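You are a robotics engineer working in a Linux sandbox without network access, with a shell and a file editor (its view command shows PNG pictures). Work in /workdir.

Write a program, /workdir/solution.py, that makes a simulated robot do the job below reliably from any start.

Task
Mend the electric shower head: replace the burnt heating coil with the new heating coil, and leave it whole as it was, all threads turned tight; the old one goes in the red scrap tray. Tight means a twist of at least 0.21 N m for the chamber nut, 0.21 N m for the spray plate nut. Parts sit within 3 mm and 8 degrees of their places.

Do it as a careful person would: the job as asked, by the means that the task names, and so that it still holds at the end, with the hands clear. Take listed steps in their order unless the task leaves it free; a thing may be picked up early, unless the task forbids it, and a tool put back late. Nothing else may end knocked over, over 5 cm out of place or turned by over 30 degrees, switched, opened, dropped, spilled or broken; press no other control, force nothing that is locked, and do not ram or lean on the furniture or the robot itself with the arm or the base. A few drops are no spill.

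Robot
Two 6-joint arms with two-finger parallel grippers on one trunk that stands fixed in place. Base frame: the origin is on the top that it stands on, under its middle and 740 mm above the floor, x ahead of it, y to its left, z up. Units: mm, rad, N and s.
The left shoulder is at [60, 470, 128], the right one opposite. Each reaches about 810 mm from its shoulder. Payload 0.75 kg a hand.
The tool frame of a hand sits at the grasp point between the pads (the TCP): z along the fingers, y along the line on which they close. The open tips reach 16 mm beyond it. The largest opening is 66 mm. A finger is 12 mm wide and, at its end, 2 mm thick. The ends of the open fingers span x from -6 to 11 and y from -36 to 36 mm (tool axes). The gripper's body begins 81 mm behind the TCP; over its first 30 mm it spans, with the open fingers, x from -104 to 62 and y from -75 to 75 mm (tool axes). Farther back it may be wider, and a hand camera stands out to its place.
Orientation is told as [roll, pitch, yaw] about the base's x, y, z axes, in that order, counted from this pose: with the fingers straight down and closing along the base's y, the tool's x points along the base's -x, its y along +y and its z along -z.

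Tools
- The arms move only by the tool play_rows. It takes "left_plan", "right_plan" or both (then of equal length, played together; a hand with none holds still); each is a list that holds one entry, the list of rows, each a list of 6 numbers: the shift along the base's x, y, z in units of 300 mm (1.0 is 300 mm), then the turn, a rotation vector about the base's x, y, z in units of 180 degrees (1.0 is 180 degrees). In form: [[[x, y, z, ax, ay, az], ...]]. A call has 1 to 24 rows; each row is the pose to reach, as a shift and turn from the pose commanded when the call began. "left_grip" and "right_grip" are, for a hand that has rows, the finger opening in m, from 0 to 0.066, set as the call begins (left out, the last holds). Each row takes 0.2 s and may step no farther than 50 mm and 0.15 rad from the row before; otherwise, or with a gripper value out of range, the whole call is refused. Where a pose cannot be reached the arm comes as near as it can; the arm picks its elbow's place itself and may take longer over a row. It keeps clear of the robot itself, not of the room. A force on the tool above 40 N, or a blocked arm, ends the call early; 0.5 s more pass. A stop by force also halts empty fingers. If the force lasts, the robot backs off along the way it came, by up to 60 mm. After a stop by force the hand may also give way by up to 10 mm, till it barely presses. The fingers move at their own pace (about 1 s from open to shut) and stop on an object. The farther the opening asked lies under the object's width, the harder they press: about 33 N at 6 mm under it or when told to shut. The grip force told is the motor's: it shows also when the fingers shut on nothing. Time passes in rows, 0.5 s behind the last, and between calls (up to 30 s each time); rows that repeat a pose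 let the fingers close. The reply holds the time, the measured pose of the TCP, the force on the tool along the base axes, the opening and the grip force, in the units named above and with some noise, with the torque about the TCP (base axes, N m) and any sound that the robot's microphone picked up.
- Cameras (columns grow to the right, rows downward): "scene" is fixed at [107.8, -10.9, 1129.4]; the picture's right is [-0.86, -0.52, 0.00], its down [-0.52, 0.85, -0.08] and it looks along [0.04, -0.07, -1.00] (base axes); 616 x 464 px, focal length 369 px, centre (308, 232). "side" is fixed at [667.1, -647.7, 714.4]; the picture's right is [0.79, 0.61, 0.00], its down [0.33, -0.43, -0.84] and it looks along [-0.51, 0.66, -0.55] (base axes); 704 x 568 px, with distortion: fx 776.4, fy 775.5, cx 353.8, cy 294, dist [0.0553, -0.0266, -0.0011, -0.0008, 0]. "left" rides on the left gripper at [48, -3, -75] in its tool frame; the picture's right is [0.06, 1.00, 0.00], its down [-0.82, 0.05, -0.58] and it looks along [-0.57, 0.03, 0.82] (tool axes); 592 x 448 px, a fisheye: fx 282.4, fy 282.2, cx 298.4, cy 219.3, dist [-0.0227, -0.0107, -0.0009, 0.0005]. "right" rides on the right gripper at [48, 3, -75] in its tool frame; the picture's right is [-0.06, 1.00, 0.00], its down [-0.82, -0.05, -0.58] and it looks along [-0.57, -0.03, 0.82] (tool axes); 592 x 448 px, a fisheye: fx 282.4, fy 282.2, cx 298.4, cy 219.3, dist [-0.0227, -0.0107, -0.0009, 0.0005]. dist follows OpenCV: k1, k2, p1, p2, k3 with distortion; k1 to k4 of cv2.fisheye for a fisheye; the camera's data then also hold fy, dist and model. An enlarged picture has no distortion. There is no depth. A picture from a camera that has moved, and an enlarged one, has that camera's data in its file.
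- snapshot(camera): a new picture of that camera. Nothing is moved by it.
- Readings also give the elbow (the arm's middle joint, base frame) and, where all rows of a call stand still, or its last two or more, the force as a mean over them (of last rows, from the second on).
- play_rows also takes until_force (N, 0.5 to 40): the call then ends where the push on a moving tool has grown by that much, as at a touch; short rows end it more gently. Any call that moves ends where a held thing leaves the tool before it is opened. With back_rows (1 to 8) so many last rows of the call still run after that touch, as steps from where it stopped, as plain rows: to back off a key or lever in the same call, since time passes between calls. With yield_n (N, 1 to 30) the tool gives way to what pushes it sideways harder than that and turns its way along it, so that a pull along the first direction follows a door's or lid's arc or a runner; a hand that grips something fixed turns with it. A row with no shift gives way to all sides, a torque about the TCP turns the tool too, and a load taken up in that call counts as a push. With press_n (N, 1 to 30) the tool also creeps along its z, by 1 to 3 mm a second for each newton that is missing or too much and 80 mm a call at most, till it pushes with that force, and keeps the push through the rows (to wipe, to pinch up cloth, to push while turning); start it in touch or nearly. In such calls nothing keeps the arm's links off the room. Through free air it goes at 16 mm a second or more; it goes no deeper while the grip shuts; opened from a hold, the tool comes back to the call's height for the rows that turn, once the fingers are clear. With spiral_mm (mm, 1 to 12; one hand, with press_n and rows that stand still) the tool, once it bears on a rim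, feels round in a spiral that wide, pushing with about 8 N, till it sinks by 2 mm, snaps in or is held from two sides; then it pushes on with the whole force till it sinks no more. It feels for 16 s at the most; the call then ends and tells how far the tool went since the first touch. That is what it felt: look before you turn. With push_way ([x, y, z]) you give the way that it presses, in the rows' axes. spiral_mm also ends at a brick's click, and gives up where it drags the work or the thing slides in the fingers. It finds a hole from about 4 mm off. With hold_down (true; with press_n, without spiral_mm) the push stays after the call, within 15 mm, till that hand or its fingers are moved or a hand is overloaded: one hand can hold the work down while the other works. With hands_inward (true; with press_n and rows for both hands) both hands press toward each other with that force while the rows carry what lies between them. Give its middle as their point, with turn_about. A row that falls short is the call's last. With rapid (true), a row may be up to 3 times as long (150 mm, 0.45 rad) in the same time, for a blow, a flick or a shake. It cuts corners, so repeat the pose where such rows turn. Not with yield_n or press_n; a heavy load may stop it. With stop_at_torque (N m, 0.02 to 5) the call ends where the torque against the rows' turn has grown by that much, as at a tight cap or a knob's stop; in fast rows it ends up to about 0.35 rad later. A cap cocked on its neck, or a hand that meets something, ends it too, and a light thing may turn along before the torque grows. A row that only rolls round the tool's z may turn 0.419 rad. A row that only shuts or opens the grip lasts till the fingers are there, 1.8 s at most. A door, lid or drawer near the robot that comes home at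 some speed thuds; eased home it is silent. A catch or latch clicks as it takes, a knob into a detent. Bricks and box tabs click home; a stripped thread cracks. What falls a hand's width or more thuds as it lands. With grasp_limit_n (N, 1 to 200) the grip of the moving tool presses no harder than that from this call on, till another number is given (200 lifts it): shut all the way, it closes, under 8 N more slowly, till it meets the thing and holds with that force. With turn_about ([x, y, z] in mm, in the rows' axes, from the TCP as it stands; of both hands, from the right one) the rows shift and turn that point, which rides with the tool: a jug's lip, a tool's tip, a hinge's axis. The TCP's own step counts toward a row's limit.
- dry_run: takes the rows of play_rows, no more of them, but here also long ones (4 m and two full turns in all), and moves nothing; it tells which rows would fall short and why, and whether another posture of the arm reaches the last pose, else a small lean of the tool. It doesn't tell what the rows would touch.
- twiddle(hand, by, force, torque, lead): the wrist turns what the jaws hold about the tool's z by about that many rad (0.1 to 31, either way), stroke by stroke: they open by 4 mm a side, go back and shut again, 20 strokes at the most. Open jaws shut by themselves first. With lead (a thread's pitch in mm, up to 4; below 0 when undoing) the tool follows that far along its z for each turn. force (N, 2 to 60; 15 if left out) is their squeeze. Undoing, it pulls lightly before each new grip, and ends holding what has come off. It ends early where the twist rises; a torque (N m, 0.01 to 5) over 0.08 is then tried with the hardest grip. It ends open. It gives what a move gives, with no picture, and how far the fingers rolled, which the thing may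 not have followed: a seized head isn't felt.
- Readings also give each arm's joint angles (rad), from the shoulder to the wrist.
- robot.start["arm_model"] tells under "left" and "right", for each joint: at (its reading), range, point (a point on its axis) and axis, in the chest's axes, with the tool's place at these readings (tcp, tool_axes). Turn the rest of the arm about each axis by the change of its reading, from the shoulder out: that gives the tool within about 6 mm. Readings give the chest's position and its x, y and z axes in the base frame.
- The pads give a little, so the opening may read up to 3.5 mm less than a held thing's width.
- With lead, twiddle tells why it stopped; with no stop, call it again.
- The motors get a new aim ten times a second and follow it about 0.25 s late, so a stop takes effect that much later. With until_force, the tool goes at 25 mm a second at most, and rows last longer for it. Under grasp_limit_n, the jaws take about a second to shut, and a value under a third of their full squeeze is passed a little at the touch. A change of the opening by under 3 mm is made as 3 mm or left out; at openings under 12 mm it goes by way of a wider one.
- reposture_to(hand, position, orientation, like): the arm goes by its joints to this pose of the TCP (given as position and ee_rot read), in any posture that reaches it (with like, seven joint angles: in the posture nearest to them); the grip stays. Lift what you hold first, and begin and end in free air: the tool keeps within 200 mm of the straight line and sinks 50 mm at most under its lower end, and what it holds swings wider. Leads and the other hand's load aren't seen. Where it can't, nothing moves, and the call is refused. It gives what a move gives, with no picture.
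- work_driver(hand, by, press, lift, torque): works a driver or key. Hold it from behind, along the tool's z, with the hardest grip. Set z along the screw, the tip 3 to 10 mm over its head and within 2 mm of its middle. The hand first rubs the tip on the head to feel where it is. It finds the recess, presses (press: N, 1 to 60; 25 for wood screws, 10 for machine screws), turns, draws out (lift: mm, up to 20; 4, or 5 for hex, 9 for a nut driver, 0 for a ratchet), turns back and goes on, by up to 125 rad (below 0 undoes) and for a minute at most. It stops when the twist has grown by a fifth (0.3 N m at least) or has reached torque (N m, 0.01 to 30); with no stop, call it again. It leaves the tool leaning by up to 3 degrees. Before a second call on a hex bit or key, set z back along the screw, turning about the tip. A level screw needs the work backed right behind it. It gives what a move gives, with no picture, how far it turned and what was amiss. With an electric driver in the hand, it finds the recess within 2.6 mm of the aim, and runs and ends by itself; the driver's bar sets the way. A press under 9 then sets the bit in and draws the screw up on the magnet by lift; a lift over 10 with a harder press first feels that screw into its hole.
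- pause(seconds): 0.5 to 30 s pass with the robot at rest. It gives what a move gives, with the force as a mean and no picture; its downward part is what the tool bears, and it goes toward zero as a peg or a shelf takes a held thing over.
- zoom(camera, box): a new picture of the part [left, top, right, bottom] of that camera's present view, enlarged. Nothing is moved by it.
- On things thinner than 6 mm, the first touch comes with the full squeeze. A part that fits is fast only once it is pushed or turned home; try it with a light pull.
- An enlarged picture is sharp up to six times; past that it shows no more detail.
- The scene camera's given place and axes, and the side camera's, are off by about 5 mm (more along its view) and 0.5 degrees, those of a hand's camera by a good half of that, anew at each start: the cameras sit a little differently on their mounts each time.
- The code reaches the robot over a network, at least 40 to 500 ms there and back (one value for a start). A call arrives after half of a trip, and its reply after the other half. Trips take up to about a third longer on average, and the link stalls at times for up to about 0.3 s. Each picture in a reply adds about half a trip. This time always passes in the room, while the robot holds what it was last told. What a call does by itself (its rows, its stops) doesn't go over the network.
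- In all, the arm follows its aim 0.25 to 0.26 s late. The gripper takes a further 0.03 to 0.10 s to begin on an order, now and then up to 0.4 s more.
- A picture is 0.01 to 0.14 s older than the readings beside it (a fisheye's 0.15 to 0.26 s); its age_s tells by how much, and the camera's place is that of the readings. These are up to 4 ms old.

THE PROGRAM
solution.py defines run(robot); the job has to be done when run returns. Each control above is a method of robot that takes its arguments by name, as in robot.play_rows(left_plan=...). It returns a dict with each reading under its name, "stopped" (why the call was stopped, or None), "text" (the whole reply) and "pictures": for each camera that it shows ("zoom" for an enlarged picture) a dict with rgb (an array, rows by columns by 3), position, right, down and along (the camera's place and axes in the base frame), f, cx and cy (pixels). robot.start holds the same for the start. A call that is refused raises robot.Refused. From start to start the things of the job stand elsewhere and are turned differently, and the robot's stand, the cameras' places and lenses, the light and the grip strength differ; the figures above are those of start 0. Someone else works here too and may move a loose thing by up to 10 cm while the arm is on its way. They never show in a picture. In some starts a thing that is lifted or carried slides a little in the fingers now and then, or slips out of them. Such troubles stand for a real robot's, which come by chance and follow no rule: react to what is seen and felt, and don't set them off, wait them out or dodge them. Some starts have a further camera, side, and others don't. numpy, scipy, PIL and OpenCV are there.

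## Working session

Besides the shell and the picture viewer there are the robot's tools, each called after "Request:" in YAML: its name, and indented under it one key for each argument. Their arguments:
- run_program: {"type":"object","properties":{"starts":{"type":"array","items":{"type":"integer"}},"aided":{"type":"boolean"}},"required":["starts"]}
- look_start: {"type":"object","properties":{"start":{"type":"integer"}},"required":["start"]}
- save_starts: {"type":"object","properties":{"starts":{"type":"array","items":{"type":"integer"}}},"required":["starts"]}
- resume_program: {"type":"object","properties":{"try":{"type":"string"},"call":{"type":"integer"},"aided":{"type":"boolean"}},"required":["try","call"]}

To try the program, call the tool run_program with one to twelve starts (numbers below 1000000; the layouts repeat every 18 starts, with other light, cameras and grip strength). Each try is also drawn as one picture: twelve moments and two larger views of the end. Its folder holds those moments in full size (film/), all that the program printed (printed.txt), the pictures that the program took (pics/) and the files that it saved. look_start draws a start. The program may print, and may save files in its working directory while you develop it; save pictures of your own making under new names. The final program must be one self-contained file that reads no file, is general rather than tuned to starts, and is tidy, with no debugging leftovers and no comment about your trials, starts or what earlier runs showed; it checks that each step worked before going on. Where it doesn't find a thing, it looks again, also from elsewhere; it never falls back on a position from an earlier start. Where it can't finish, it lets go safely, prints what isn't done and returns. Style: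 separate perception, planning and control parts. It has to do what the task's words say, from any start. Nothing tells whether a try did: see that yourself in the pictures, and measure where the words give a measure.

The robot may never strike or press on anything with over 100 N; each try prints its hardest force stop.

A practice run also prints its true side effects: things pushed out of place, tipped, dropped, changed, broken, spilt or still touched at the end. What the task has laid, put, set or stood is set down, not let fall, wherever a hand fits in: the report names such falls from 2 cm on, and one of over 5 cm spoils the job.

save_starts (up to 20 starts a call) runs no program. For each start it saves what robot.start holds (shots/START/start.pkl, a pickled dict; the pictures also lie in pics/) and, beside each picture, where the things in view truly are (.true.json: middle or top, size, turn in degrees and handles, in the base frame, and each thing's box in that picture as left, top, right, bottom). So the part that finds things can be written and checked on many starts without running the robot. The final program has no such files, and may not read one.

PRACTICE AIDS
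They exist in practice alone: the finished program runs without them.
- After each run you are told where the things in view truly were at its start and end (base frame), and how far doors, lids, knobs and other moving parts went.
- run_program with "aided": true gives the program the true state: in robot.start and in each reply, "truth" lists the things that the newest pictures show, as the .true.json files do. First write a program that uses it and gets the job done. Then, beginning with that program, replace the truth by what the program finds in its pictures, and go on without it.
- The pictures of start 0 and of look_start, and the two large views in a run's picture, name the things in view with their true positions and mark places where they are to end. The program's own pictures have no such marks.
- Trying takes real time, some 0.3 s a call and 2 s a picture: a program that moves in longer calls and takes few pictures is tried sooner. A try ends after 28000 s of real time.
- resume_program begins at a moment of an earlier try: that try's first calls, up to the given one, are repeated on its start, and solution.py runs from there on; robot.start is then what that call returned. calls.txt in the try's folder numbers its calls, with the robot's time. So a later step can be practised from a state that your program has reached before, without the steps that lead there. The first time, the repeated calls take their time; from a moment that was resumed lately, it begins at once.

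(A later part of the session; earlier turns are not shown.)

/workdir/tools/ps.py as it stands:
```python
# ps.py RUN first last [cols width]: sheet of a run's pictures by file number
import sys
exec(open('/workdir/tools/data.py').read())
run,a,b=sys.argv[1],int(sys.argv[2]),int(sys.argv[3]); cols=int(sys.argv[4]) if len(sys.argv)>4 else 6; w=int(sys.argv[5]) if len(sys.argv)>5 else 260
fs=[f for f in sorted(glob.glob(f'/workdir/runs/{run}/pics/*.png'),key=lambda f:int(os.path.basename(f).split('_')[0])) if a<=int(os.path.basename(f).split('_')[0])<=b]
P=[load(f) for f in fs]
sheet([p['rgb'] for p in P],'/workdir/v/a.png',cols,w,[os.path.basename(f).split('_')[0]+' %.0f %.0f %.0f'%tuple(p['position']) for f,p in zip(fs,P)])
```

```bash
cd /workdir && for f in runs/02[4-8]*/trace.txt runs/03*/trace.txt; do grep -E "stroke False|turns_tight\(|out of reach|short" $f | sed -E 's/\{[^}]*\}//g' | awk -v f=$f '{print substr(f,6,11), $0}' | cut -c1-130; done | grep -B1 -E "= False|out of reach|short" | grep -v "^--" | head -70; grep -n "hand-hand" -B12 -A6 dev/mock.py | head -80
```

```text
024_start0/ [613 1049s]   <play_rows>  ["right hand out of reach, approached as far as the arm can: row 1 (row 1: the arm can't ta
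024_start1/ [427 716s]   <play_rows>  ["right hand out of reach, approached as far as the arm can: row 17 (row 17: the arm can't t
024_start3/ [721 1275s] stroke False [162.59  18.74 139.92] [166.38  21.37 139.35] w 27.8 F [-0.1  1.9  2.1] T [ 0.19  0.14 -0.13]
026_start2/ [86 142s]   <play_rows> ["right hand out of reach, approached as far as the arm can: row 3 (row 3: the arm would meet 
026_start2/ [86 142s] ##### TROUBLE the right hand was stopped: out of reach
026_start2/ [98 168s]   <play_rows> ["right hand out of reach, approached as far as the arm can: row 2 (row 2: the arm would meet 
026_start2/ [98 168s] ##### TROUBLE the right hand was stopped: out of reach
026_start2/ [110 193s]   <play_rows> ["right hand out of reach, approached as far as the arm can: row 2 (row 2: the arm would meet
026_start2/ [110 193s] ##### TROUBLE the right hand was stopped: out of reach
026_start2/ [122 219s]   <play_rows> ["right hand out of reach, approached as far as the arm can: row 2 (row 2: the arm would meet
026_start2/ [122 219s] ##### TROUBLE the right hand was stopped: out of reach
026_start8/ [83 166s]   <play_rows> ["right hand out of reach, approached as far as the arm can: row 8 (row 8: the arm would meet 
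026_start8/ [83 166s] ##### TROUBLE the right hand was stopped: out of reach
026_start8/ [95 196s]   <play_rows> ["right hand out of reach, approached as far as the arm can: row 7 (row 7: the arm would meet 
026_start8/ [95 196s] ##### TROUBLE the right hand was stopped: out of reach
026_start8/ [107 226s]   <play_rows> ["right hand out of reach, approached as far as the arm can: row 7 (row 7: the arm would meet
026_start8/ [107 226s] ##### TROUBLE the right hand was stopped: out of reach
026_start8/ [119 256s]   <play_rows> ["right hand out of reach, approached as far as the arm can: row 7 (row 7: the arm would meet
026_start8/ [119 256s] ##### TROUBLE the right hand was stopped: out of reach
027_start2/ [0 0s] base 130 0 right hand would fall short: row 7, 8 (row 7: the arm would meet the robot's body; short by 8.0 mm a
027_start2/ [0 0s] base 130 0.8 right hand would fall short: row 4, 5, 6, 7, 8 (row 4: the arm would meet the robot's body; short 
027_start2/ [0 0s] base 130 -0.8 right hand would fall short: row 4, 5, 6, 7, 8 (row 4: the arm would meet the robot's body; short
027_start2/ [0 0s] base 130 1.57 right hand would fall short: row 2, 3, 4, 5, 6, 7, 8 (row 2: joint 6 at its end (1 is at the shou
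027_start2/ [0 0s] base 130 -1.57 right hand would fall short: row 4, 5, 6, 7, 8 (row 4: the arm would meet the robot's body; shor
027_start2/ [0 0s] base 130 2.4 right hand would fall short: row 2, 3, 4, 5, 6, 7, 8 (row 2: joint 6 at its end (1 is at the shoul
027_start2/ [0 0s] base 148 0.8 right hand would fall short: row 5, 6, 7, 8 (row 5: the arm would meet the robot's body; short by 
027_start2/ [0 0s] base 148 -0.8 right hand would fall short: row 6, 7, 8 (row 6: the arm would meet the robot's body; short by 16
027_start2/ [0 0s] base 148 1.57 right hand would fall short: row 2, 3, 4, 5, 6, 7, 8 (row 2: joint 6 at its end (1 is at the shou
027_start2/ [0 0s] base 148 -1.57 right hand would fall short: row 4, 5, 6, 7, 8 (row 4: the arm would meet the robot's body; shor
027_start2/ [0 0s] base 148 2.4 right hand would fall short: row 2, 3, 4, 5, 6, 7, 8 (row 2: joint 6 at its end (1 is at the shoul
027_start2/ [0 0s] base 165 0.8 right hand would fall short: row 7, 8 (row 7: the arm would meet the robot's body; short by 16.0 m
027_start2/ [0 0s] base 165 -0.8 right hand would fall short: row 7, 8 (row 7: the arm would meet the robot's body; short by 5.0 m
027_start2/ [0 0s] base 165 1.57 right hand would fall short: row 2, 3, 4, 5, 6, 7, 8 (row 2: joint 6 at its end (1 is at the shou
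027_start2/ [0 0s] base 165 -1.57 right hand would fall short: row 6, 7, 8 (row 6: the arm would meet the robot's body; short by 9
027_start2/ [0 0s] base 165 2.4 right hand would fall short: row 2, 3, 4, 5, 6, 7, 8 (row 2: joint 6 at its end (1 is at the shoul
027_start2/ [0 0s] base 185 1.57 right hand would fall short: row 2, 3, 4, 5, 6, 7, 8 (row 2: joint 6 at its end (1 is at the shou
027_start2/ [0 0s] base 185 2.4 right hand would fall short: row 2, 3, 4, 5, 6, 7, 8 (row 2: joint 6 at its end (1 is at the shoul
027_start2/ [0 0s] , , , , , , , , ]}
027_start2/ [0 0s] pole 0 47 right hand would fall short: row 8, 9, 10, 11, 12, 13 (row 8: the arm would meet the robot's body; sh
027_start2/ [0 0s] pole 0.8 47 right hand would fall short: row 12, 13 (row 12: the arm would meet the robot's body; short by 5.0 
027_start2/ [0 0s] pole 0.8 168 right hand would fall short: row 10, 11, 12, 13 (row 10: the arm would meet the robot's body; shor
027_start2/ [0 0s] pole 1.57 47 right hand would fall short: row 2, 3, 4, 5, 6, 7, 8, 9, 10, 11, 12, 13 (row 2: joint 6 at its end
027_start2/ [0 0s] pole 1.57 168 right hand would fall short: row 2, 3, 4, 5, 6, 7, 8, 9, 10, 11, 12, 13 (row 2: joint 6 at its en
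028_start10 [659 1355s] turns_tight(spray plate nut [155.4 16.8 135.0]) = True -1 -2 1 0 20 23 24 26 36 -17
028_start10 [671 1378s]   <play_rows> ["right hand out of reach, approached as far as the arm can: row 5 (row 5: the arm can't tak
028_start10 [671 1378s] ##### TROUBLE the right hand was stopped: out of reach
028_start11 [469 996s] stroke False L@<157.6 11.4 86.9 y84 t0.3> w30 q6 -0.33 tw 0.08 
028_start11 [509 1044s] turns_tight(chamber nut [158.3 10.7 90.5]) = False 1 3 6 3 2 4 4 10 5 11 6 3 8 8 6 8 6 11 6 5 5 5 4 4 7 5 
028_start11 [570 1192s] stroke False L@<156.1 12.9 86.6 y-123 t0.3> w30 q6 2.34 tw 0.04 
028_start11 [610 1241s] turns_tight(chamber nut [156.4 11.9 90.5]) = False 3 1 4 3 6 5 3 2 2 3 2 5 4 2 2 5 3 5 4 4 5 -1 8 3 8 5 2 
028_start15 [459 979s] stroke False L@<160.4 6.1 87.1 y140 t0.2> w30 q6 0.67 tw 0.05 
028_start15 [499 1028s] turns_tight(chamber nut [160.3 5.3 90.5]) = False -1 1 3 2 10 7 5 12 6 7 2 7 9 4 7 5 2 1 2 6 6 -2 5 5 7 8 
028_start16 [462 1003s] stroke False L@<159.1 16.5 86.7 y-143 t0.4> w30 q6 2.01 tw 0.02 
028_start16 [502 1053s] turns_tight(chamber nut [159.1 16.7 90.5]) = False 1 -1 -0 -3 8 4 2 2 7 6 0 4 4 -0 2 3 4 5 -0 5 5 6 5 10 6
028_start18 [716 1478s] turns_tight(spray plate nut [192.0 -8.3 135.0]) = True 5 3 -2 3 30 35 34 -12
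028_start2/ [89 145s]   <dry_run> ["right hand would fall short: row 1, 2, 3, 4, 5, 6, 7, 8 (row 1: the arm would meet the robot's
028_start2/ [90 145s]   <dry_run> ["right hand would fall short: row 2, 7, 8 (row 2: the arm would meet the robot's body; short by
028_start2/ [91 145s]   <dry_run> ["right hand would fall short: row 1, 2, 3, 4, 5, 6, 7, 8 (row 1: the arm would meet the robot's
028_start2/ [92 145s]   <dry_run> ["right hand would fall short: row 7, 8 (row 7: the arm would meet the robot's body; short by 4.
028_start2/ [104 170s]   <dry_run> ["right hand would fall short: row 1, 2, 3, 4, 5, 6, 7, 8 (row 1: the arm would meet the robot'
028_start2/ [105 170s]   <dry_run> ["right hand would fall short: row 2, 7, 8 (row 2: the arm would meet the robot's body; short b
028_start2/ [106 170s]   <dry_run> ["right hand would fall short: row 1, 2, 3, 4, 5, 6, 7, 8 (row 1: the arm would meet the robot'
028_start2/ [107 170s]   <dry_run> ["right hand would fall short: row 7, 8 (row 7: the arm would meet the robot's body; short by 4
028_start2/ [108 170s]   <dry_run> ["right hand would fall short: row 1, 2, 3, 4, 5, 6, 7, 8 (row 1: the arm would meet the robot'
028_start2/ [119 193s]   <dry_run> ["right hand would fall short: row 1, 2, 3, 4, 5, 6, 7, 8 (row 1: the arm would meet the robot'
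028_start2/ [120 193s]   <dry_run> ["right hand would fall short: row 2, 7, 8 (row 2: the arm would meet the robot's body; short b
028_start2/ [121 193s]   <dry_run> ["right hand would fall short: row 1, 2, 3, 4, 5, 6, 7, 8 (row 1: the arm would meet the robot'
028_start2/ [122 193s]   <dry_run> ["right hand would fall short: row 7, 8 (row 7: the arm would meet the robot's body; short by 4
028_start2/ [134 218s]   <dry_run> ["right hand would fall short: row 1, 2, 3, 4, 5, 6, 7, 8 (row 1: the arm would meet the robot'
028_start2/ [135 218s]   <dry_run> ["right hand would fall short: row 2, 7, 8 (row 2: the arm would meet the robot's body; short b
33-        _, P, _ = s.k.chain(s.q)
34-        return s.pose.apply(HAND), np.vstack([np.linspace(P[1], P[2], 8), np.linspace(P[2], P[4], 8)])
35-class Refused(Exception): pass
36-GAPS = {}
37-def note(what, gap):
38-    if gap < GAPS.get(what, (1e9,))[0]: GAPS[what] = (round(float(gap)), REC.n, REC.task)
39-def cyl(points, c, r, top): return np.maximum(radii(points - c) - r, points[:, 2] - top).min()
40-def clearances(a):
41-    hand, links = a.points(); oh, ol = R.arms['left' if a.side == 'right' else 'right'].points()
42-    tips = a.pose.apply(box((-6, 6), (-a.width / 2 - 3, a.width / 2 + 3), (-60, 14), (2, 2, 4)))
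43-    if REC.n % 1: return
44-    note('hand-pole', cyl(hand, np.zeros(3), 22, 1200)); note('hand-table', hand[:, 2].min()); note('tips-table', tips[:, 2].min())
45:    note('hand-hand', cKDTree(oh).query(np.vstack([hand, tips]))[0].min()); note('hand-links', cKDTree(ol).query(hand)[0].min() - 35)
46-    note('hand-head', min(cyl(hand, W.head.p, 60, W.on.get(PLATE, W.on.get(BOWL, 52))), cyl(hand, W.head.p, 15, 130)))
47-    for p, x in W.off.items():
48-        note('hand-parked', cyl(hand, x.p, p.radius, x.p[2]))
49-        if radii(a.pose.p - x.p) > 30: note('tips-parked', cyl(tips, x.p, p.radius, x.p[2]))
50-        if isinstance(a.part, Part): note('load-parked', max(radii(pose_of(a.part).p - x.p) - p.radius - a.part.radius, pose_of(a.part).p[2] - a.part.height - x.p[2]))
51-        if a.grips == 'head': note('head-parked', radii(W.head.p - x.p) - 60 - p.radius); note('pipe-parked', radii(W.head.apply([106, 0, 0]) - x.p) - 13 - p.radius)
```

```bash
cd /workdir && sed -n 1,32p dev/mock.py | cut -c1-220; tail -12 dev/mock.py | cut -c1-250; python3 tools/ps.py 033_start40 330 480 7 230
```

```text
"""mock.py start [fault ...]: a crude kinematic stand-in for the robot, with perception from the true state."""
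import sys, os, glob, json, pickle, numpy as np
S = int(sys.argv[1]); FAULTS = sys.argv[2:]
os.makedirs(f'/tmp/mock/{S}', exist_ok=True); os.chdir(f'/tmp/mock/{S}')
for f in glob.glob('state_*'): os.remove(f)
for _f in sorted(glob.glob('/workdir/src/*.py')): exec(compile(open(_f).read(), _f, 'exec'))
rng = np.random.default_rng(S)
START = pickle.load(open(f'/workdir/shots/{S}/start.pkl', 'rb')); TR = {}
for f in glob.glob(f'/workdir/shots/{S}/pics/*.true.json'):
    d = json.load(open(f))
    for t in (d if isinstance(d, list) else d.get('things', d.get('truth', []))): TR[t['name']] = t
t = TR['shower head body']; b = np.radians(t['yaw'] + 90)
class W:
    head = upright(np.array(t['centre']) - 23 * heading(b), 0, b); home = head
    on = {p: p.top for p in (*COVERS, OLD_COIL)}  # top heights on the stud
    off = {}; held = {}; fast = True; tight = {}
    tray = upright(TR['red scrap tray']['centre'], 0, np.radians(TR['red scrap tray']['yaw'] + 90 * (TR['red scrap tray']['size'][1] > TR['red scrap tray']['size'][0])))
t = TR['new heating coil']; ax = turn(heading(np.radians(t['yaw'])) * np.radians(t['tilt'])) @ UP
W.off[NEW_COIL] = Pose(np.array(t['centre']) + 20 * ax, turn_onto(UP, ax))
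def pose_of(part):
    if part is BODY: return W.head * upright([0, 0], 52)
    if part in W.on: return W.head * upright([0, 0], W.on[part])
    if part in W.off: return W.off[part]
    for a in R.arms.values():
        if a.part is part: return a.pose * a.rel
def box(x, y, z, n=(3, 3, 3)): return np.stack(np.meshgrid(*[np.linspace(*r, k) for r, k in zip((x, y, z), n)]), -1).reshape(-1, 3)
HAND = np.vstack([box((-30, 30), (-75, 75), (-111, -81), (3, 9, 2)), box((-112, -61), (-25, 25), (-135, -96)), box((36, 60), (-14, 14), (-87, -63)), box((-40, 40), (-35, 35), (-200, -111), (3, 3, 4))])
class MArm:
    def __init__(s, side):
        s.side = side; s.k = Kinematics(START['arm_model'][side], np.array(START['chest position'])); s.q = s.k.zero.copy(); s.aim = s.q - Arm.SLACK.mean(0)
        s.width = s.order = 66.0; s.part = None; s.grips = None; s.twist = 0; s.mount = s.k.home.inverse() * View(START['pictures'][side]).pose; s.pose = s.k.forward(s.q); s.pulls = 0
    def points(s):
def find_places(view, part, *a): return [at_height(W.off[part].apply([0, 0, -20]), 20)] if part in W.off and sees(view, W.off[part].p) else []
def fit_coil(views, middle): return W.off[NEW_COIL] if NEW_COIL in W.off and radii(W.off[NEW_COIL].apply([0, 0, -20]) - middle) < 30 else None
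_bare = bare_table
def bare_table(view, points, step):
    if view.pose.p[2] > 900:
        return _bare(view, points, step) & (radii(points - W.head.p) > 70)
    return (np.abs(points[..., 0] - 115) < 175) & (np.abs(points[..., 1]) < 390) & (radii(points - W.head.p) > 70) & (radii(points - W.tray.p) > 85) & (radii(points - np.array(TR.get('spare coil board', TR['new heating coil'])['centre'])) > 75) & vie
exec(compile(open('/workdir/dev/dev.py').read(), '/workdir/dev/dev.py', 'exec'))
exec(os.environ.get('SET', ''))
R = Robot(); run(R)
print(S, 'calls', REC.n, 't %.0f' % R.t, 'home miss %.0f' % radii(W.head.p - W.home.p), 'on', len(W.on), 'off', [p.name for p in W.off], 'tight', list(W.tight.values()))
print('   ', {k: v[:2] for k, v in GAPS.items() if v[0] < 15 and k not in ('q5',)})
```

View /workdir/v/a.png

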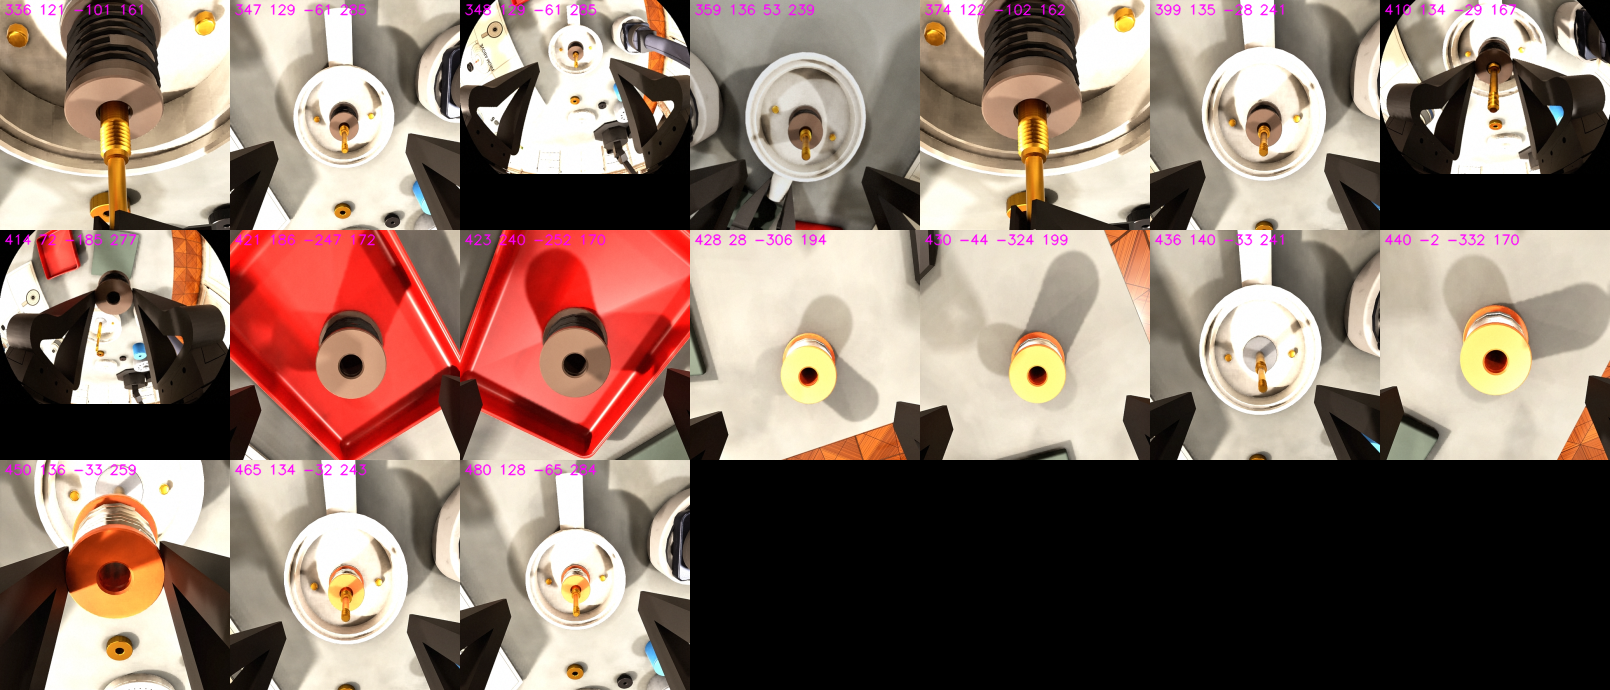

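```bash
cd /workdir; ls; wc -l src/*; cat build.sh
```

```text
build.sh
dev
exp
old
pics
runs
shots
solution.py
src
start0
tools
v
  263 src/10_geometry.py
   50 src/15_parts.py
  322 src/20_perception.py
   41 src/30_calibration.py
  167 src/40_planning.py
  345 src/50_arm.py
  231 src/60_lookout.py
  415 src/70_repair.py
 1834 total
#!/bin/bash
# build.sh final | build.sh dev ["python settings"] [state.pkl]
cd /workdir
if [ "$1" = final ]; then cat src/*.py > solution.py; else
cat src/*.py dev/dev.py > solution.py; echo "$2" >> solution.py
if [ -n "$3" ]; then python3 -c "
import sys,zlib,base64
print('STATE_B64 = %r' % base64.b64encode(zlib.compress(open('$3','rb').read())).decode())" >> solution.py; fi; fi
python3 -c "import ast;ast.parse(open('solution.py').read())"
```

```bash
cd /workdir; cat src/70_repair*
```

```text
# =============================================================================
# Control: the repair
# =============================================================================

STROKE = 2.85  # the wrist rolls this far each way at a nut
NUT_CLEAR = 44.0  # the opening at which it rolls back
TIGHT = {1: 0.41, 2: 0.29, 8: 0.25}  # N m, as the mean of so many noisy readings; the task asks for 0.21
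PECKS = (np.zeros(3), *circle(1.9, 0, 6), *circle(3.4, 0, 6) @ turn(UP * np.pi / 6))
ATTEMPTS = 4


class Repair:
    """One arm, the holder, steadies the head by its pipe and changes the coils; the worker handles the covers."""

    def __init__(self, robot):
        self.arms = self.worker, self.holder = Arm(robot, "left"), Arm(robot, "right")
        self.worker.other, self.holder.other = self.holder, self.worker
        self.seen = Lookout(robot, self.arms)
        self.porter = None  # the arm that is nearest to where the head belongs
        self.home = self.site = None
        self.coil_loose = False

    def steps(self):
        """Each step first looks how things stand, so that it can be begun again."""
        steps = [("find the shower head and the scrap tray", self.find_things),
                 ("bring the head to where both hands reach it", self.set_up),
                 ("stand the new coil ready", self.stand_new_coil)]
        steps += [(f"take off the {part.name}", partial(self.remove, part)) for part in COVERS]
        steps += [("put the burnt coil in the scrap tray", self.scrap_old_coil),
                  ("fit the new coil", self.fit_new_coil)]
        for part in reversed(COVERS):
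            steps.append((f"put the {part.name} back", partial(self.refit, part)))
            if part.thread:
                steps.append((f"tighten the {part.name}", partial(self.screw_down, part)))
        return [*steps, ("put the head back in its place", self.finish)]

    def carry_out(self, steps):
        for index, (task, step) in enumerate(steps):
            if not any(self.attempt(task, step) for _ in range(ATTEMPTS)):
                print("Not done:", "; ".join(task for task, _ in steps[index:]))
                return
        print("The shower head is mended.")

    def attempt(self, task, step):
        try:
            step()
            return True
        except Trouble as trouble:
            print(f"While trying to {task}: {trouble}")
        for arm in sorted(self.arms, key=lambda arm: arm.pitch):
            with suppress(Trouble):
                self.unload(arm)
            with suppress(Trouble):
                arm.let_go()
                arm.retire(0)
        return False

    # --- carrying parts

    def unload(self, arm):
        """Set down whatever a hand still carries, or note where it was lost."""
        part = arm.load
        if part and arm.holds(part.width):
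            with suppress(Trouble):
                self.set_down(arm, self.spot_for(arm, part))
        if arm.load:
            self.seen.note_lost(part, arm.pose.p)
            if arm.holds(part.width):
                arm.lower(part.height + part.hold)

    def spot_for(self, arm, part, near=None, tipping=False):
        """Where to park a part, out of the holder's way; or where the hand has the room to tip it up."""
        near = (self.site.p + arm.shoulder) / 2 if near is None else near
        obstacles = self.seen.obstacles(part) + ([] if tipping else holder_lane(self.site))
        wants = (arm, part.radius, near, self.seen.head.p, obstacles, 190 if tipping else 80)
        if not tipping:
            with suppress(Trouble):
                return self.seen.bench.free_spot(*wants)
        for _ in self.seen.hand_views(arm):
            pass
        return self.seen.bench.free_spot(*wants)

    def set_down(self, arm, spot):
        part = arm.load
        goal = arm.over(spot, spot[2] + part.height + part.hold - 1.5)
        arm.travel(goal.shifted(18 * UP), passing_height(part))
        arm.check_load()
        arm.move(goal, pace=4, rest=True, touching=True)
        self.seen.places[part] = upright(spot, spot[2] + part.height)
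        arm.let_go()

    def comes_free(self, arm):
        """Lift the held part a little. If the head comes along, set it down again and let go."""
        start, landmark = arm.pose, PLATE if arm.load is PLATE_NUT else BODY
        arm.move(start.shifted(18 * UP), pace=4, rest=True, touching=True)
        arm.check_load()
        found = find_part(arm.look(), landmark, upright(self.seen.head.p, landmark.top), 10)
        if found and found.p[2] < landmark.top + 5 and arm.pose.p[2] > start.p[2] + 8:
            return True
        arm.move(start, pace=4, rest=True, touching=True)
        arm.let_go()
        return False

    def draw_off(self, arm):
        """Draw the held part up and off the stud."""
        arm.rise(passing_height(arm.load), pace=8)
        arm.check_load()

    def thread_on(self, arm):
        """Feel the held part onto the stud, slide it down to its seat or its thread, and let go."""
        part, stud = arm.load, self.seen.head.p
        arm.travel(arm.over(stud, passing_height(part)), passing_height(part))
        arm.check_load()
        held = arm.sight(part, arm.pose * arm.grasp, 7, 4, 0.01)
        require(held, f"the {part.name} isn't to be seen in the hand")
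        mouth = arm.pose.inverse().apply(held.apply(-part.mouth * UP))
        axes = turn_onto(held.axis, UP) @ arm.pose.R if part.holes else arm.over(stud, 0).R

        def mouth_at(point, z):
            return Pose(at_height(point, z) - axes @ mouth, axes)

        def depth_under(level):
            return level - arm.pose.apply(mouth)[2]

        def enters(point, level):
            arm.move(mouth_at(point, level + 9), pace=6, rest=True)
            arm.settle(mouth_at(point, level + 3.5), across=0.5, height=1.5, tries=3, point=mouth)
            arm.nudge(mouth_at(point, level - 7), mouth, touching=True)
            if 1.2 < depth_under(level) < 3.8:
                arm.bear_down(9)
            return depth_under(level) >= 3.8

        seat = part.top - part.mouth + part.thread
        for level in (STUD_TIP, STUD_STEP):
            if seat < level:
                require(any(enters(stud + offset, level) for offset in PECKS), f"the {part.name} won't go on the stud")
        if not part.thread:
            arm.move(mouth_at(stud, seat - 2), pace=5, rest=True, touching=True)
            require(depth_under(seat) > -12, f"the {part.name} sticks on the stud")
        self.seen.places.pop(part, None)
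        arm.let_go()

    # --- the head as a whole

    def carry_head(self, arm, goal):
        """Lift the head by its top nut, or else by its stud, and set it down at the goal."""
        if PLATE_NUT in self.seen.places:
            self.seen.sight_stud(arm)
            tops = [part.top for part in COVERS if part not in self.seen.places]
            top, width = at_height(self.seen.head.p, max([104.5, *tops]) + 17.5), STUD_WIDTH
        else:
            nut = self.seen.sight_on_stud(arm, PLATE_NUT)
            require(nut and nut.p[2] < PLATE_NUT.top + 3, "the head has no handle to carry it by")
            top, width = at_height(nut.p, PLATE_NUT.top + PLATE_NUT.hold), PLATE_NUT.width
        way = plan_carry(arm, upright(top, 0, self.seen.head.yaw), goal, top[2])
        arm.move(Pose(at_height(top, SIGHT_HEIGHT), way[0].R), rest=True)
        arm.reach(way[0])
        arm.clasp(width)
        try:
            arm.move(way[0].shifted(11 * UP), pace=4, rest=True)
            arm.move(*(pose.shifted(11 * UP) for pose in way[1:]), pace=9, rest=True)
            arm.settle(way[-1].shifted(11 * UP), across=1.5, height=3, tries=2)
        finally:
            self.seen.head = upright(arm.pose.p, 0, self.seen.head.yaw + arm.pose.yaw - way[0].yaw)
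            if arm.holds(width):
                arm.move(arm.plumb(at_height(arm.pose.p, top[2] - 1)), pace=3, rest=True, touching=True)
            arm.let_go()

    def bring_head(self, arm, goal, slack):
        """See to it that the head stands within some mm of a goal, and its pipe's end too."""
        arm.make_room()
        for carried in range(4):
            self.seen.sight_head(arm)
            head = self.seen.head
            if max(radii(head.p - goal.p), 130 * abs(wrap(head.yaw - goal.yaw))) < slack * (1 + carried / 2):
                return
            require(carried < 3, "the head won't stand where it should")
            self.carry_head(arm, goal)

    def hold_pipe(self):
        arm = self.holder
        if not (arm.pitch > 0.9 and arm.holds(2 * PIPE_RADIUS)):
            self.bring_head(arm, self.site, 20)
            arm.reach_from_side(pipe_grip(arm, self.seen.head))
            arm.clasp(2 * PIPE_RADIUS)

    # --- nuts

    def centre_on(self, nut, place, roll):
        """Roll to where the strokes begin, and go down round a nut; gives the TCP's place for the work."""
        arm = self.worker
        arm.roll(roll, hold=2)
        from_behind = arm.sight(nut, place, 5, 4) or place
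        target = at_height((place.p + from_behind.p) / 2, nut.top + nut.hold)
        arm.reach(arm.plumb(target), across=0.6)
        return target

    def wind_back(self, target, roll):
        arm = self.worker
        require(arm.roll(roll, grip=NUT_CLEAR, wait=3, hold=1), "the open fingers catch on something")
        arm.settle(arm.plumb(target), across=1.2, height=2, tries=2)

    def unscrew(self, nut, place, strokes):
        """Undo a nut by so many strokes, and take hold of it."""
        arm = self.worker
        target = self.centre_on(nut, place, -STROKE)
        arm.clasp(nut.width)
        arm.roll(0.5 - STROKE, step=0.05)
        for next_roll in [-STROKE] * (strokes - 1) + [0]:
            require(arm.roll(STROKE, grip=0, wait=4) and arm.holds(nut.width), f"the {nut.name} can't be turned")
            self.wind_back(target, next_roll)
        arm.take(nut, upright(target, nut.top + nut.thread), [arm.plumb(target + nut.thread * UP)])

    def turns_tight(self, nut, target):
        """Turn a nut on by small steps; tells whether the twist has reached its mark."""
        arm = self.worker
        arm.grip(NUT_CLEAR)
        arm.restate_aim()
        self.wind_back(target, 1.5)

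        def twist_after_step():
            arm.roll(arm.aim[5] - 0.05, hold=1)
            return -arm.twist

        friction = np.median([twist_after_step() for _ in range(4)])
        arm.clasp(nut.width)
        twists, tight = [], False
        while not tight and len(twists) < 30:
            twists.append(twist_after_step() - friction)
            tight = any(np.sum(twists[-count:]) / count > mark for count, mark in TIGHT.items())
        arm.roll(arm.q[5])
        if tight:
            print(f"The {nut.name} is tight: {twists[-1]:.2f} N m.")
        return tight

    def screw_down(self, nut):
        arm = self.worker
        self.hold_pipe()
        place = self.put_on(arm, nut)
        target = self.centre_on(nut, place, STROKE)
        for stroke in range(12):
            arm.clasp(nut.width)
            if stroke < 2:
                arm.bear_down(5)
            far_from_seat = place.p[2] - nut.top - stroke * STROKE / np.pi > 3
            if not arm.roll(-STROKE, step=0.4 if far_from_seat else 0.24, stop_at_torque=0.1):
                if self.turns_tight(nut, target):
                    break
            self.wind_back(target, STROKE)
        else:
            raise Trouble(f"the {nut.name} doesn't come tight")
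        arm.let_go()
        place = self.seen.sight_on_stud(arm, nut)
        require(place and place.p[2] < nut.top + 3, f"the {nut.name} isn't down on its seat")

    # --- coils

    def stand_new_coil(self):
        """See to it that the new coil stands upright, clear of where the holder works."""
        for _ in range(6):
            arm = self.seen.examine_new_coil()
            coil = self.seen.places[NEW_COIL]
            if coil.tilt < 0.1 and all(radii(coil.p - point) > size + 25 for point, size in holder_lane(self.site)):
                return arm
            spot = self.spot_for(arm, NEW_COIL, coil.apply([0, 0, -20]), tipping=coil.tilt > 0.8)
            self.seen.hover(arm, coil.p, 120)
            for grip, put in plan_coil_moves(arm, coil, spot):
                if arm.can_reach(*way_to(grip, 55)) and arm.can_reach(*way_to(put, 60)):
                    self.move_new_coil(arm, coil, grip, put)
                    break
            else:
                raise Trouble("the hand can't get at the new coil")
        raise Trouble("the new coil won't stand")

    def move_new_coil(self, arm, coil, grip, put):
        arm.move(way_to(grip, 55)[0], pace=15, rest=True)
        arm.take(NEW_COIL, coil, [grip])
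        arm.rise(grip.p[2] + 45, pace=8)
        arm.move(*plan_arc(arm.shoulder, arm.pose, put.shifted(50 * UP)), pace=12)
        arm.move(put.shifted(14 * UP), pace=10, rest=True)
        arm.check_load()
        arm.move(put.shifted(-UP), pace=4, rest=True, touching=True)
        self.seen.places[NEW_COIL] = put * arm.grasp
        arm.let_go()
        arm.move(way_to(put, 60)[0], arm.plumb(at_height(put.p, 130)), pace=10)

    def pull_old_coil(self):
        """The worker holds the head down by its stud while the holder pulls the coil off its contacts."""
        worker, holder = self.worker, self.holder
        self.hold_pipe()
        self.seen.sight_stud(worker)
        worker.reach_from_side(stud_grip(worker, self.seen.head))
        worker.clasp(STUD_WIDTH)
        holder.let_go()
        facing = holder.facing(self.seen.head.p)
        holder.retire(facing)
        holder.travel(holder.over(self.seen.head.p - 45 * heading(facing), 117, pitch=np.radians(30)), 137)
        coil = holder.sight(OLD_COIL, upright(self.seen.head.p, OLD_COIL.top), 10)
        require(coil, "the burnt coil isn't to be seen")
        holder.reach(holder.over(coil.p, OLD_COIL.top - 3, pitch=np.radians(30)), across=1, height=1.5)
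        holder.clasp(OLD_COIL.width)
        worker_start, holder_start, height, holder.heard = worker.q, holder.q, holder.pose.p[2], ""
        for force in (6, *range(9, 26, 2)):
            if not (worker.bear_down(force + 1, worker_start) and holder.bear_down(-force, holder_start)):
                break
            self.coil_loose = "pop" in holder.heard or holder.pose.p[2] > height + 3
            if self.coil_loose:
                break
        holder.bear_down(0, holder_start)
        worker.bear_down(0, worker_start)
        for arm in (holder, worker):
            arm.let_go()
            arm.retire(arm.facing(self.seen.head.p))
        require(self.coil_loose, "the burnt coil won't come loose")

    def scrap_old_coil(self):
        arm = self.holder
        if not self.coil_loose:
            self.pull_old_coil()
        arm.make_room()
        coil = self.seen.locate(arm, OLD_COIL)
        if self.seen.in_tray(OLD_COIL):
            return
        arm.take(OLD_COIL, coil)
        if OLD_COIL not in self.seen.places:
            self.coil_loose = self.comes_free(arm)
            require(self.coil_loose, "the burnt coil is still fast")
        self.draw_off(arm)
        self.seen.seek_tray(self.seen.views_round(arm, self.seen.tray.p))
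        self.set_down(arm, at_height(self.seen.tray.p, TRAY_FLOOR))
        self.seen.locate(arm, OLD_COIL)
        require(self.seen.in_tray(OLD_COIL), "the burnt coil isn't in the tray")

    def fit_new_coil(self):
        arm = self.holder
        arm.make_room()
        if NEW_COIL in self.seen.places or not self.seen.sight_on_stud(arm, NEW_COIL):
            arm = self.stand_new_coil()
        arm.heard = ""
        coil = self.put_on(arm, NEW_COIL)
        touch = max(coil.p[2] - 1, NEW_COIL.top + 1) + 15
        arm.move(arm.over(coil.p, touch + 12), pace=10, rest=True)
        arm.grip(19)
        arm.reach(arm.over(coil.p, touch + 3), across=1, height=1.5)
        start = arm.q
        for force in (8, 12, 15, 18, 20, 22, 24):
            if not arm.bear_down(force, start) or "snap" in arm.heard:
                break
        arm.bear_down(0, start)
        arm.let_go()
        if "snap" not in arm.heard:
            arm.take(NEW_COIL, self.put_on(arm, NEW_COIL))
            require(not self.comes_free(arm), "the new coil hasn't snapped home")

    # --- the steps

    def find_things(self):
        self.seen.seek_tray(self.seen.wide_views())
        self.holder = self.seen.nearest_arm(self.seen.tray.p)
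        self.worker = self.holder.other
        self.porter = self.seen.seek_head()
        self.seen.sight_head(self.porter)
        self.home, self.site = self.seen.head, work_site(self.seen.head, self.holder)

    def set_up(self):
        self.bring_head(self.porter, self.site, 15)
        self.porter.retire(0)
        require(self.seen.calibrate(self.porter.other, doubt=3), "the pictures of the spray plate don't agree")

    def remove(self, part):
        arm = self.worker
        self.hold_pipe()
        place = self.seen.locate(arm, part)
        if part in self.seen.places:
            return
        if part.thread:
            self.unscrew(part, place, int(np.ceil((part.thread + 0.6) * np.pi / STROKE)))
        else:
            arm.take(part, place)
        require(part.holes or self.comes_free(arm), f"the {part.name} doesn't come off")
        self.draw_off(arm)
        self.set_down(arm, self.spot_for(arm, part))
        self.seen.locate(arm, part)
        require(part in self.seen.places, f"the {part.name} is still on the stud")

    def put_on(self, arm, part):
        """See to it that a part sits on the stud, at its seat or on its thread; gives its pose."""
        for _ in range(3):
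            if part in self.seen.places:
                self.seen.sight_stud(arm)
            place = self.seen.locate(arm, part)
            if part not in self.seen.places and place.p[2] < part.top + part.thread + 3.5:
                return place
            arm.take(part, place)
            arm.rise(arm.pose.p[2] + 20, pace=6)
            self.thread_on(arm)
        raise Trouble(f"the {part.name} won't go down to its seat")

    def refit(self, part):
        self.hold_pipe()
        self.put_on(self.worker, part)

    def finish(self):
        self.worker.retire(0)
        self.holder.let_go()
        self.holder.retire(0)
        self.bring_head(self.porter, self.home, 10)
        self.porter.retire(0)


def run(robot):
    repair = Repair(robot)
    repair.carry_out(repair.steps())
```

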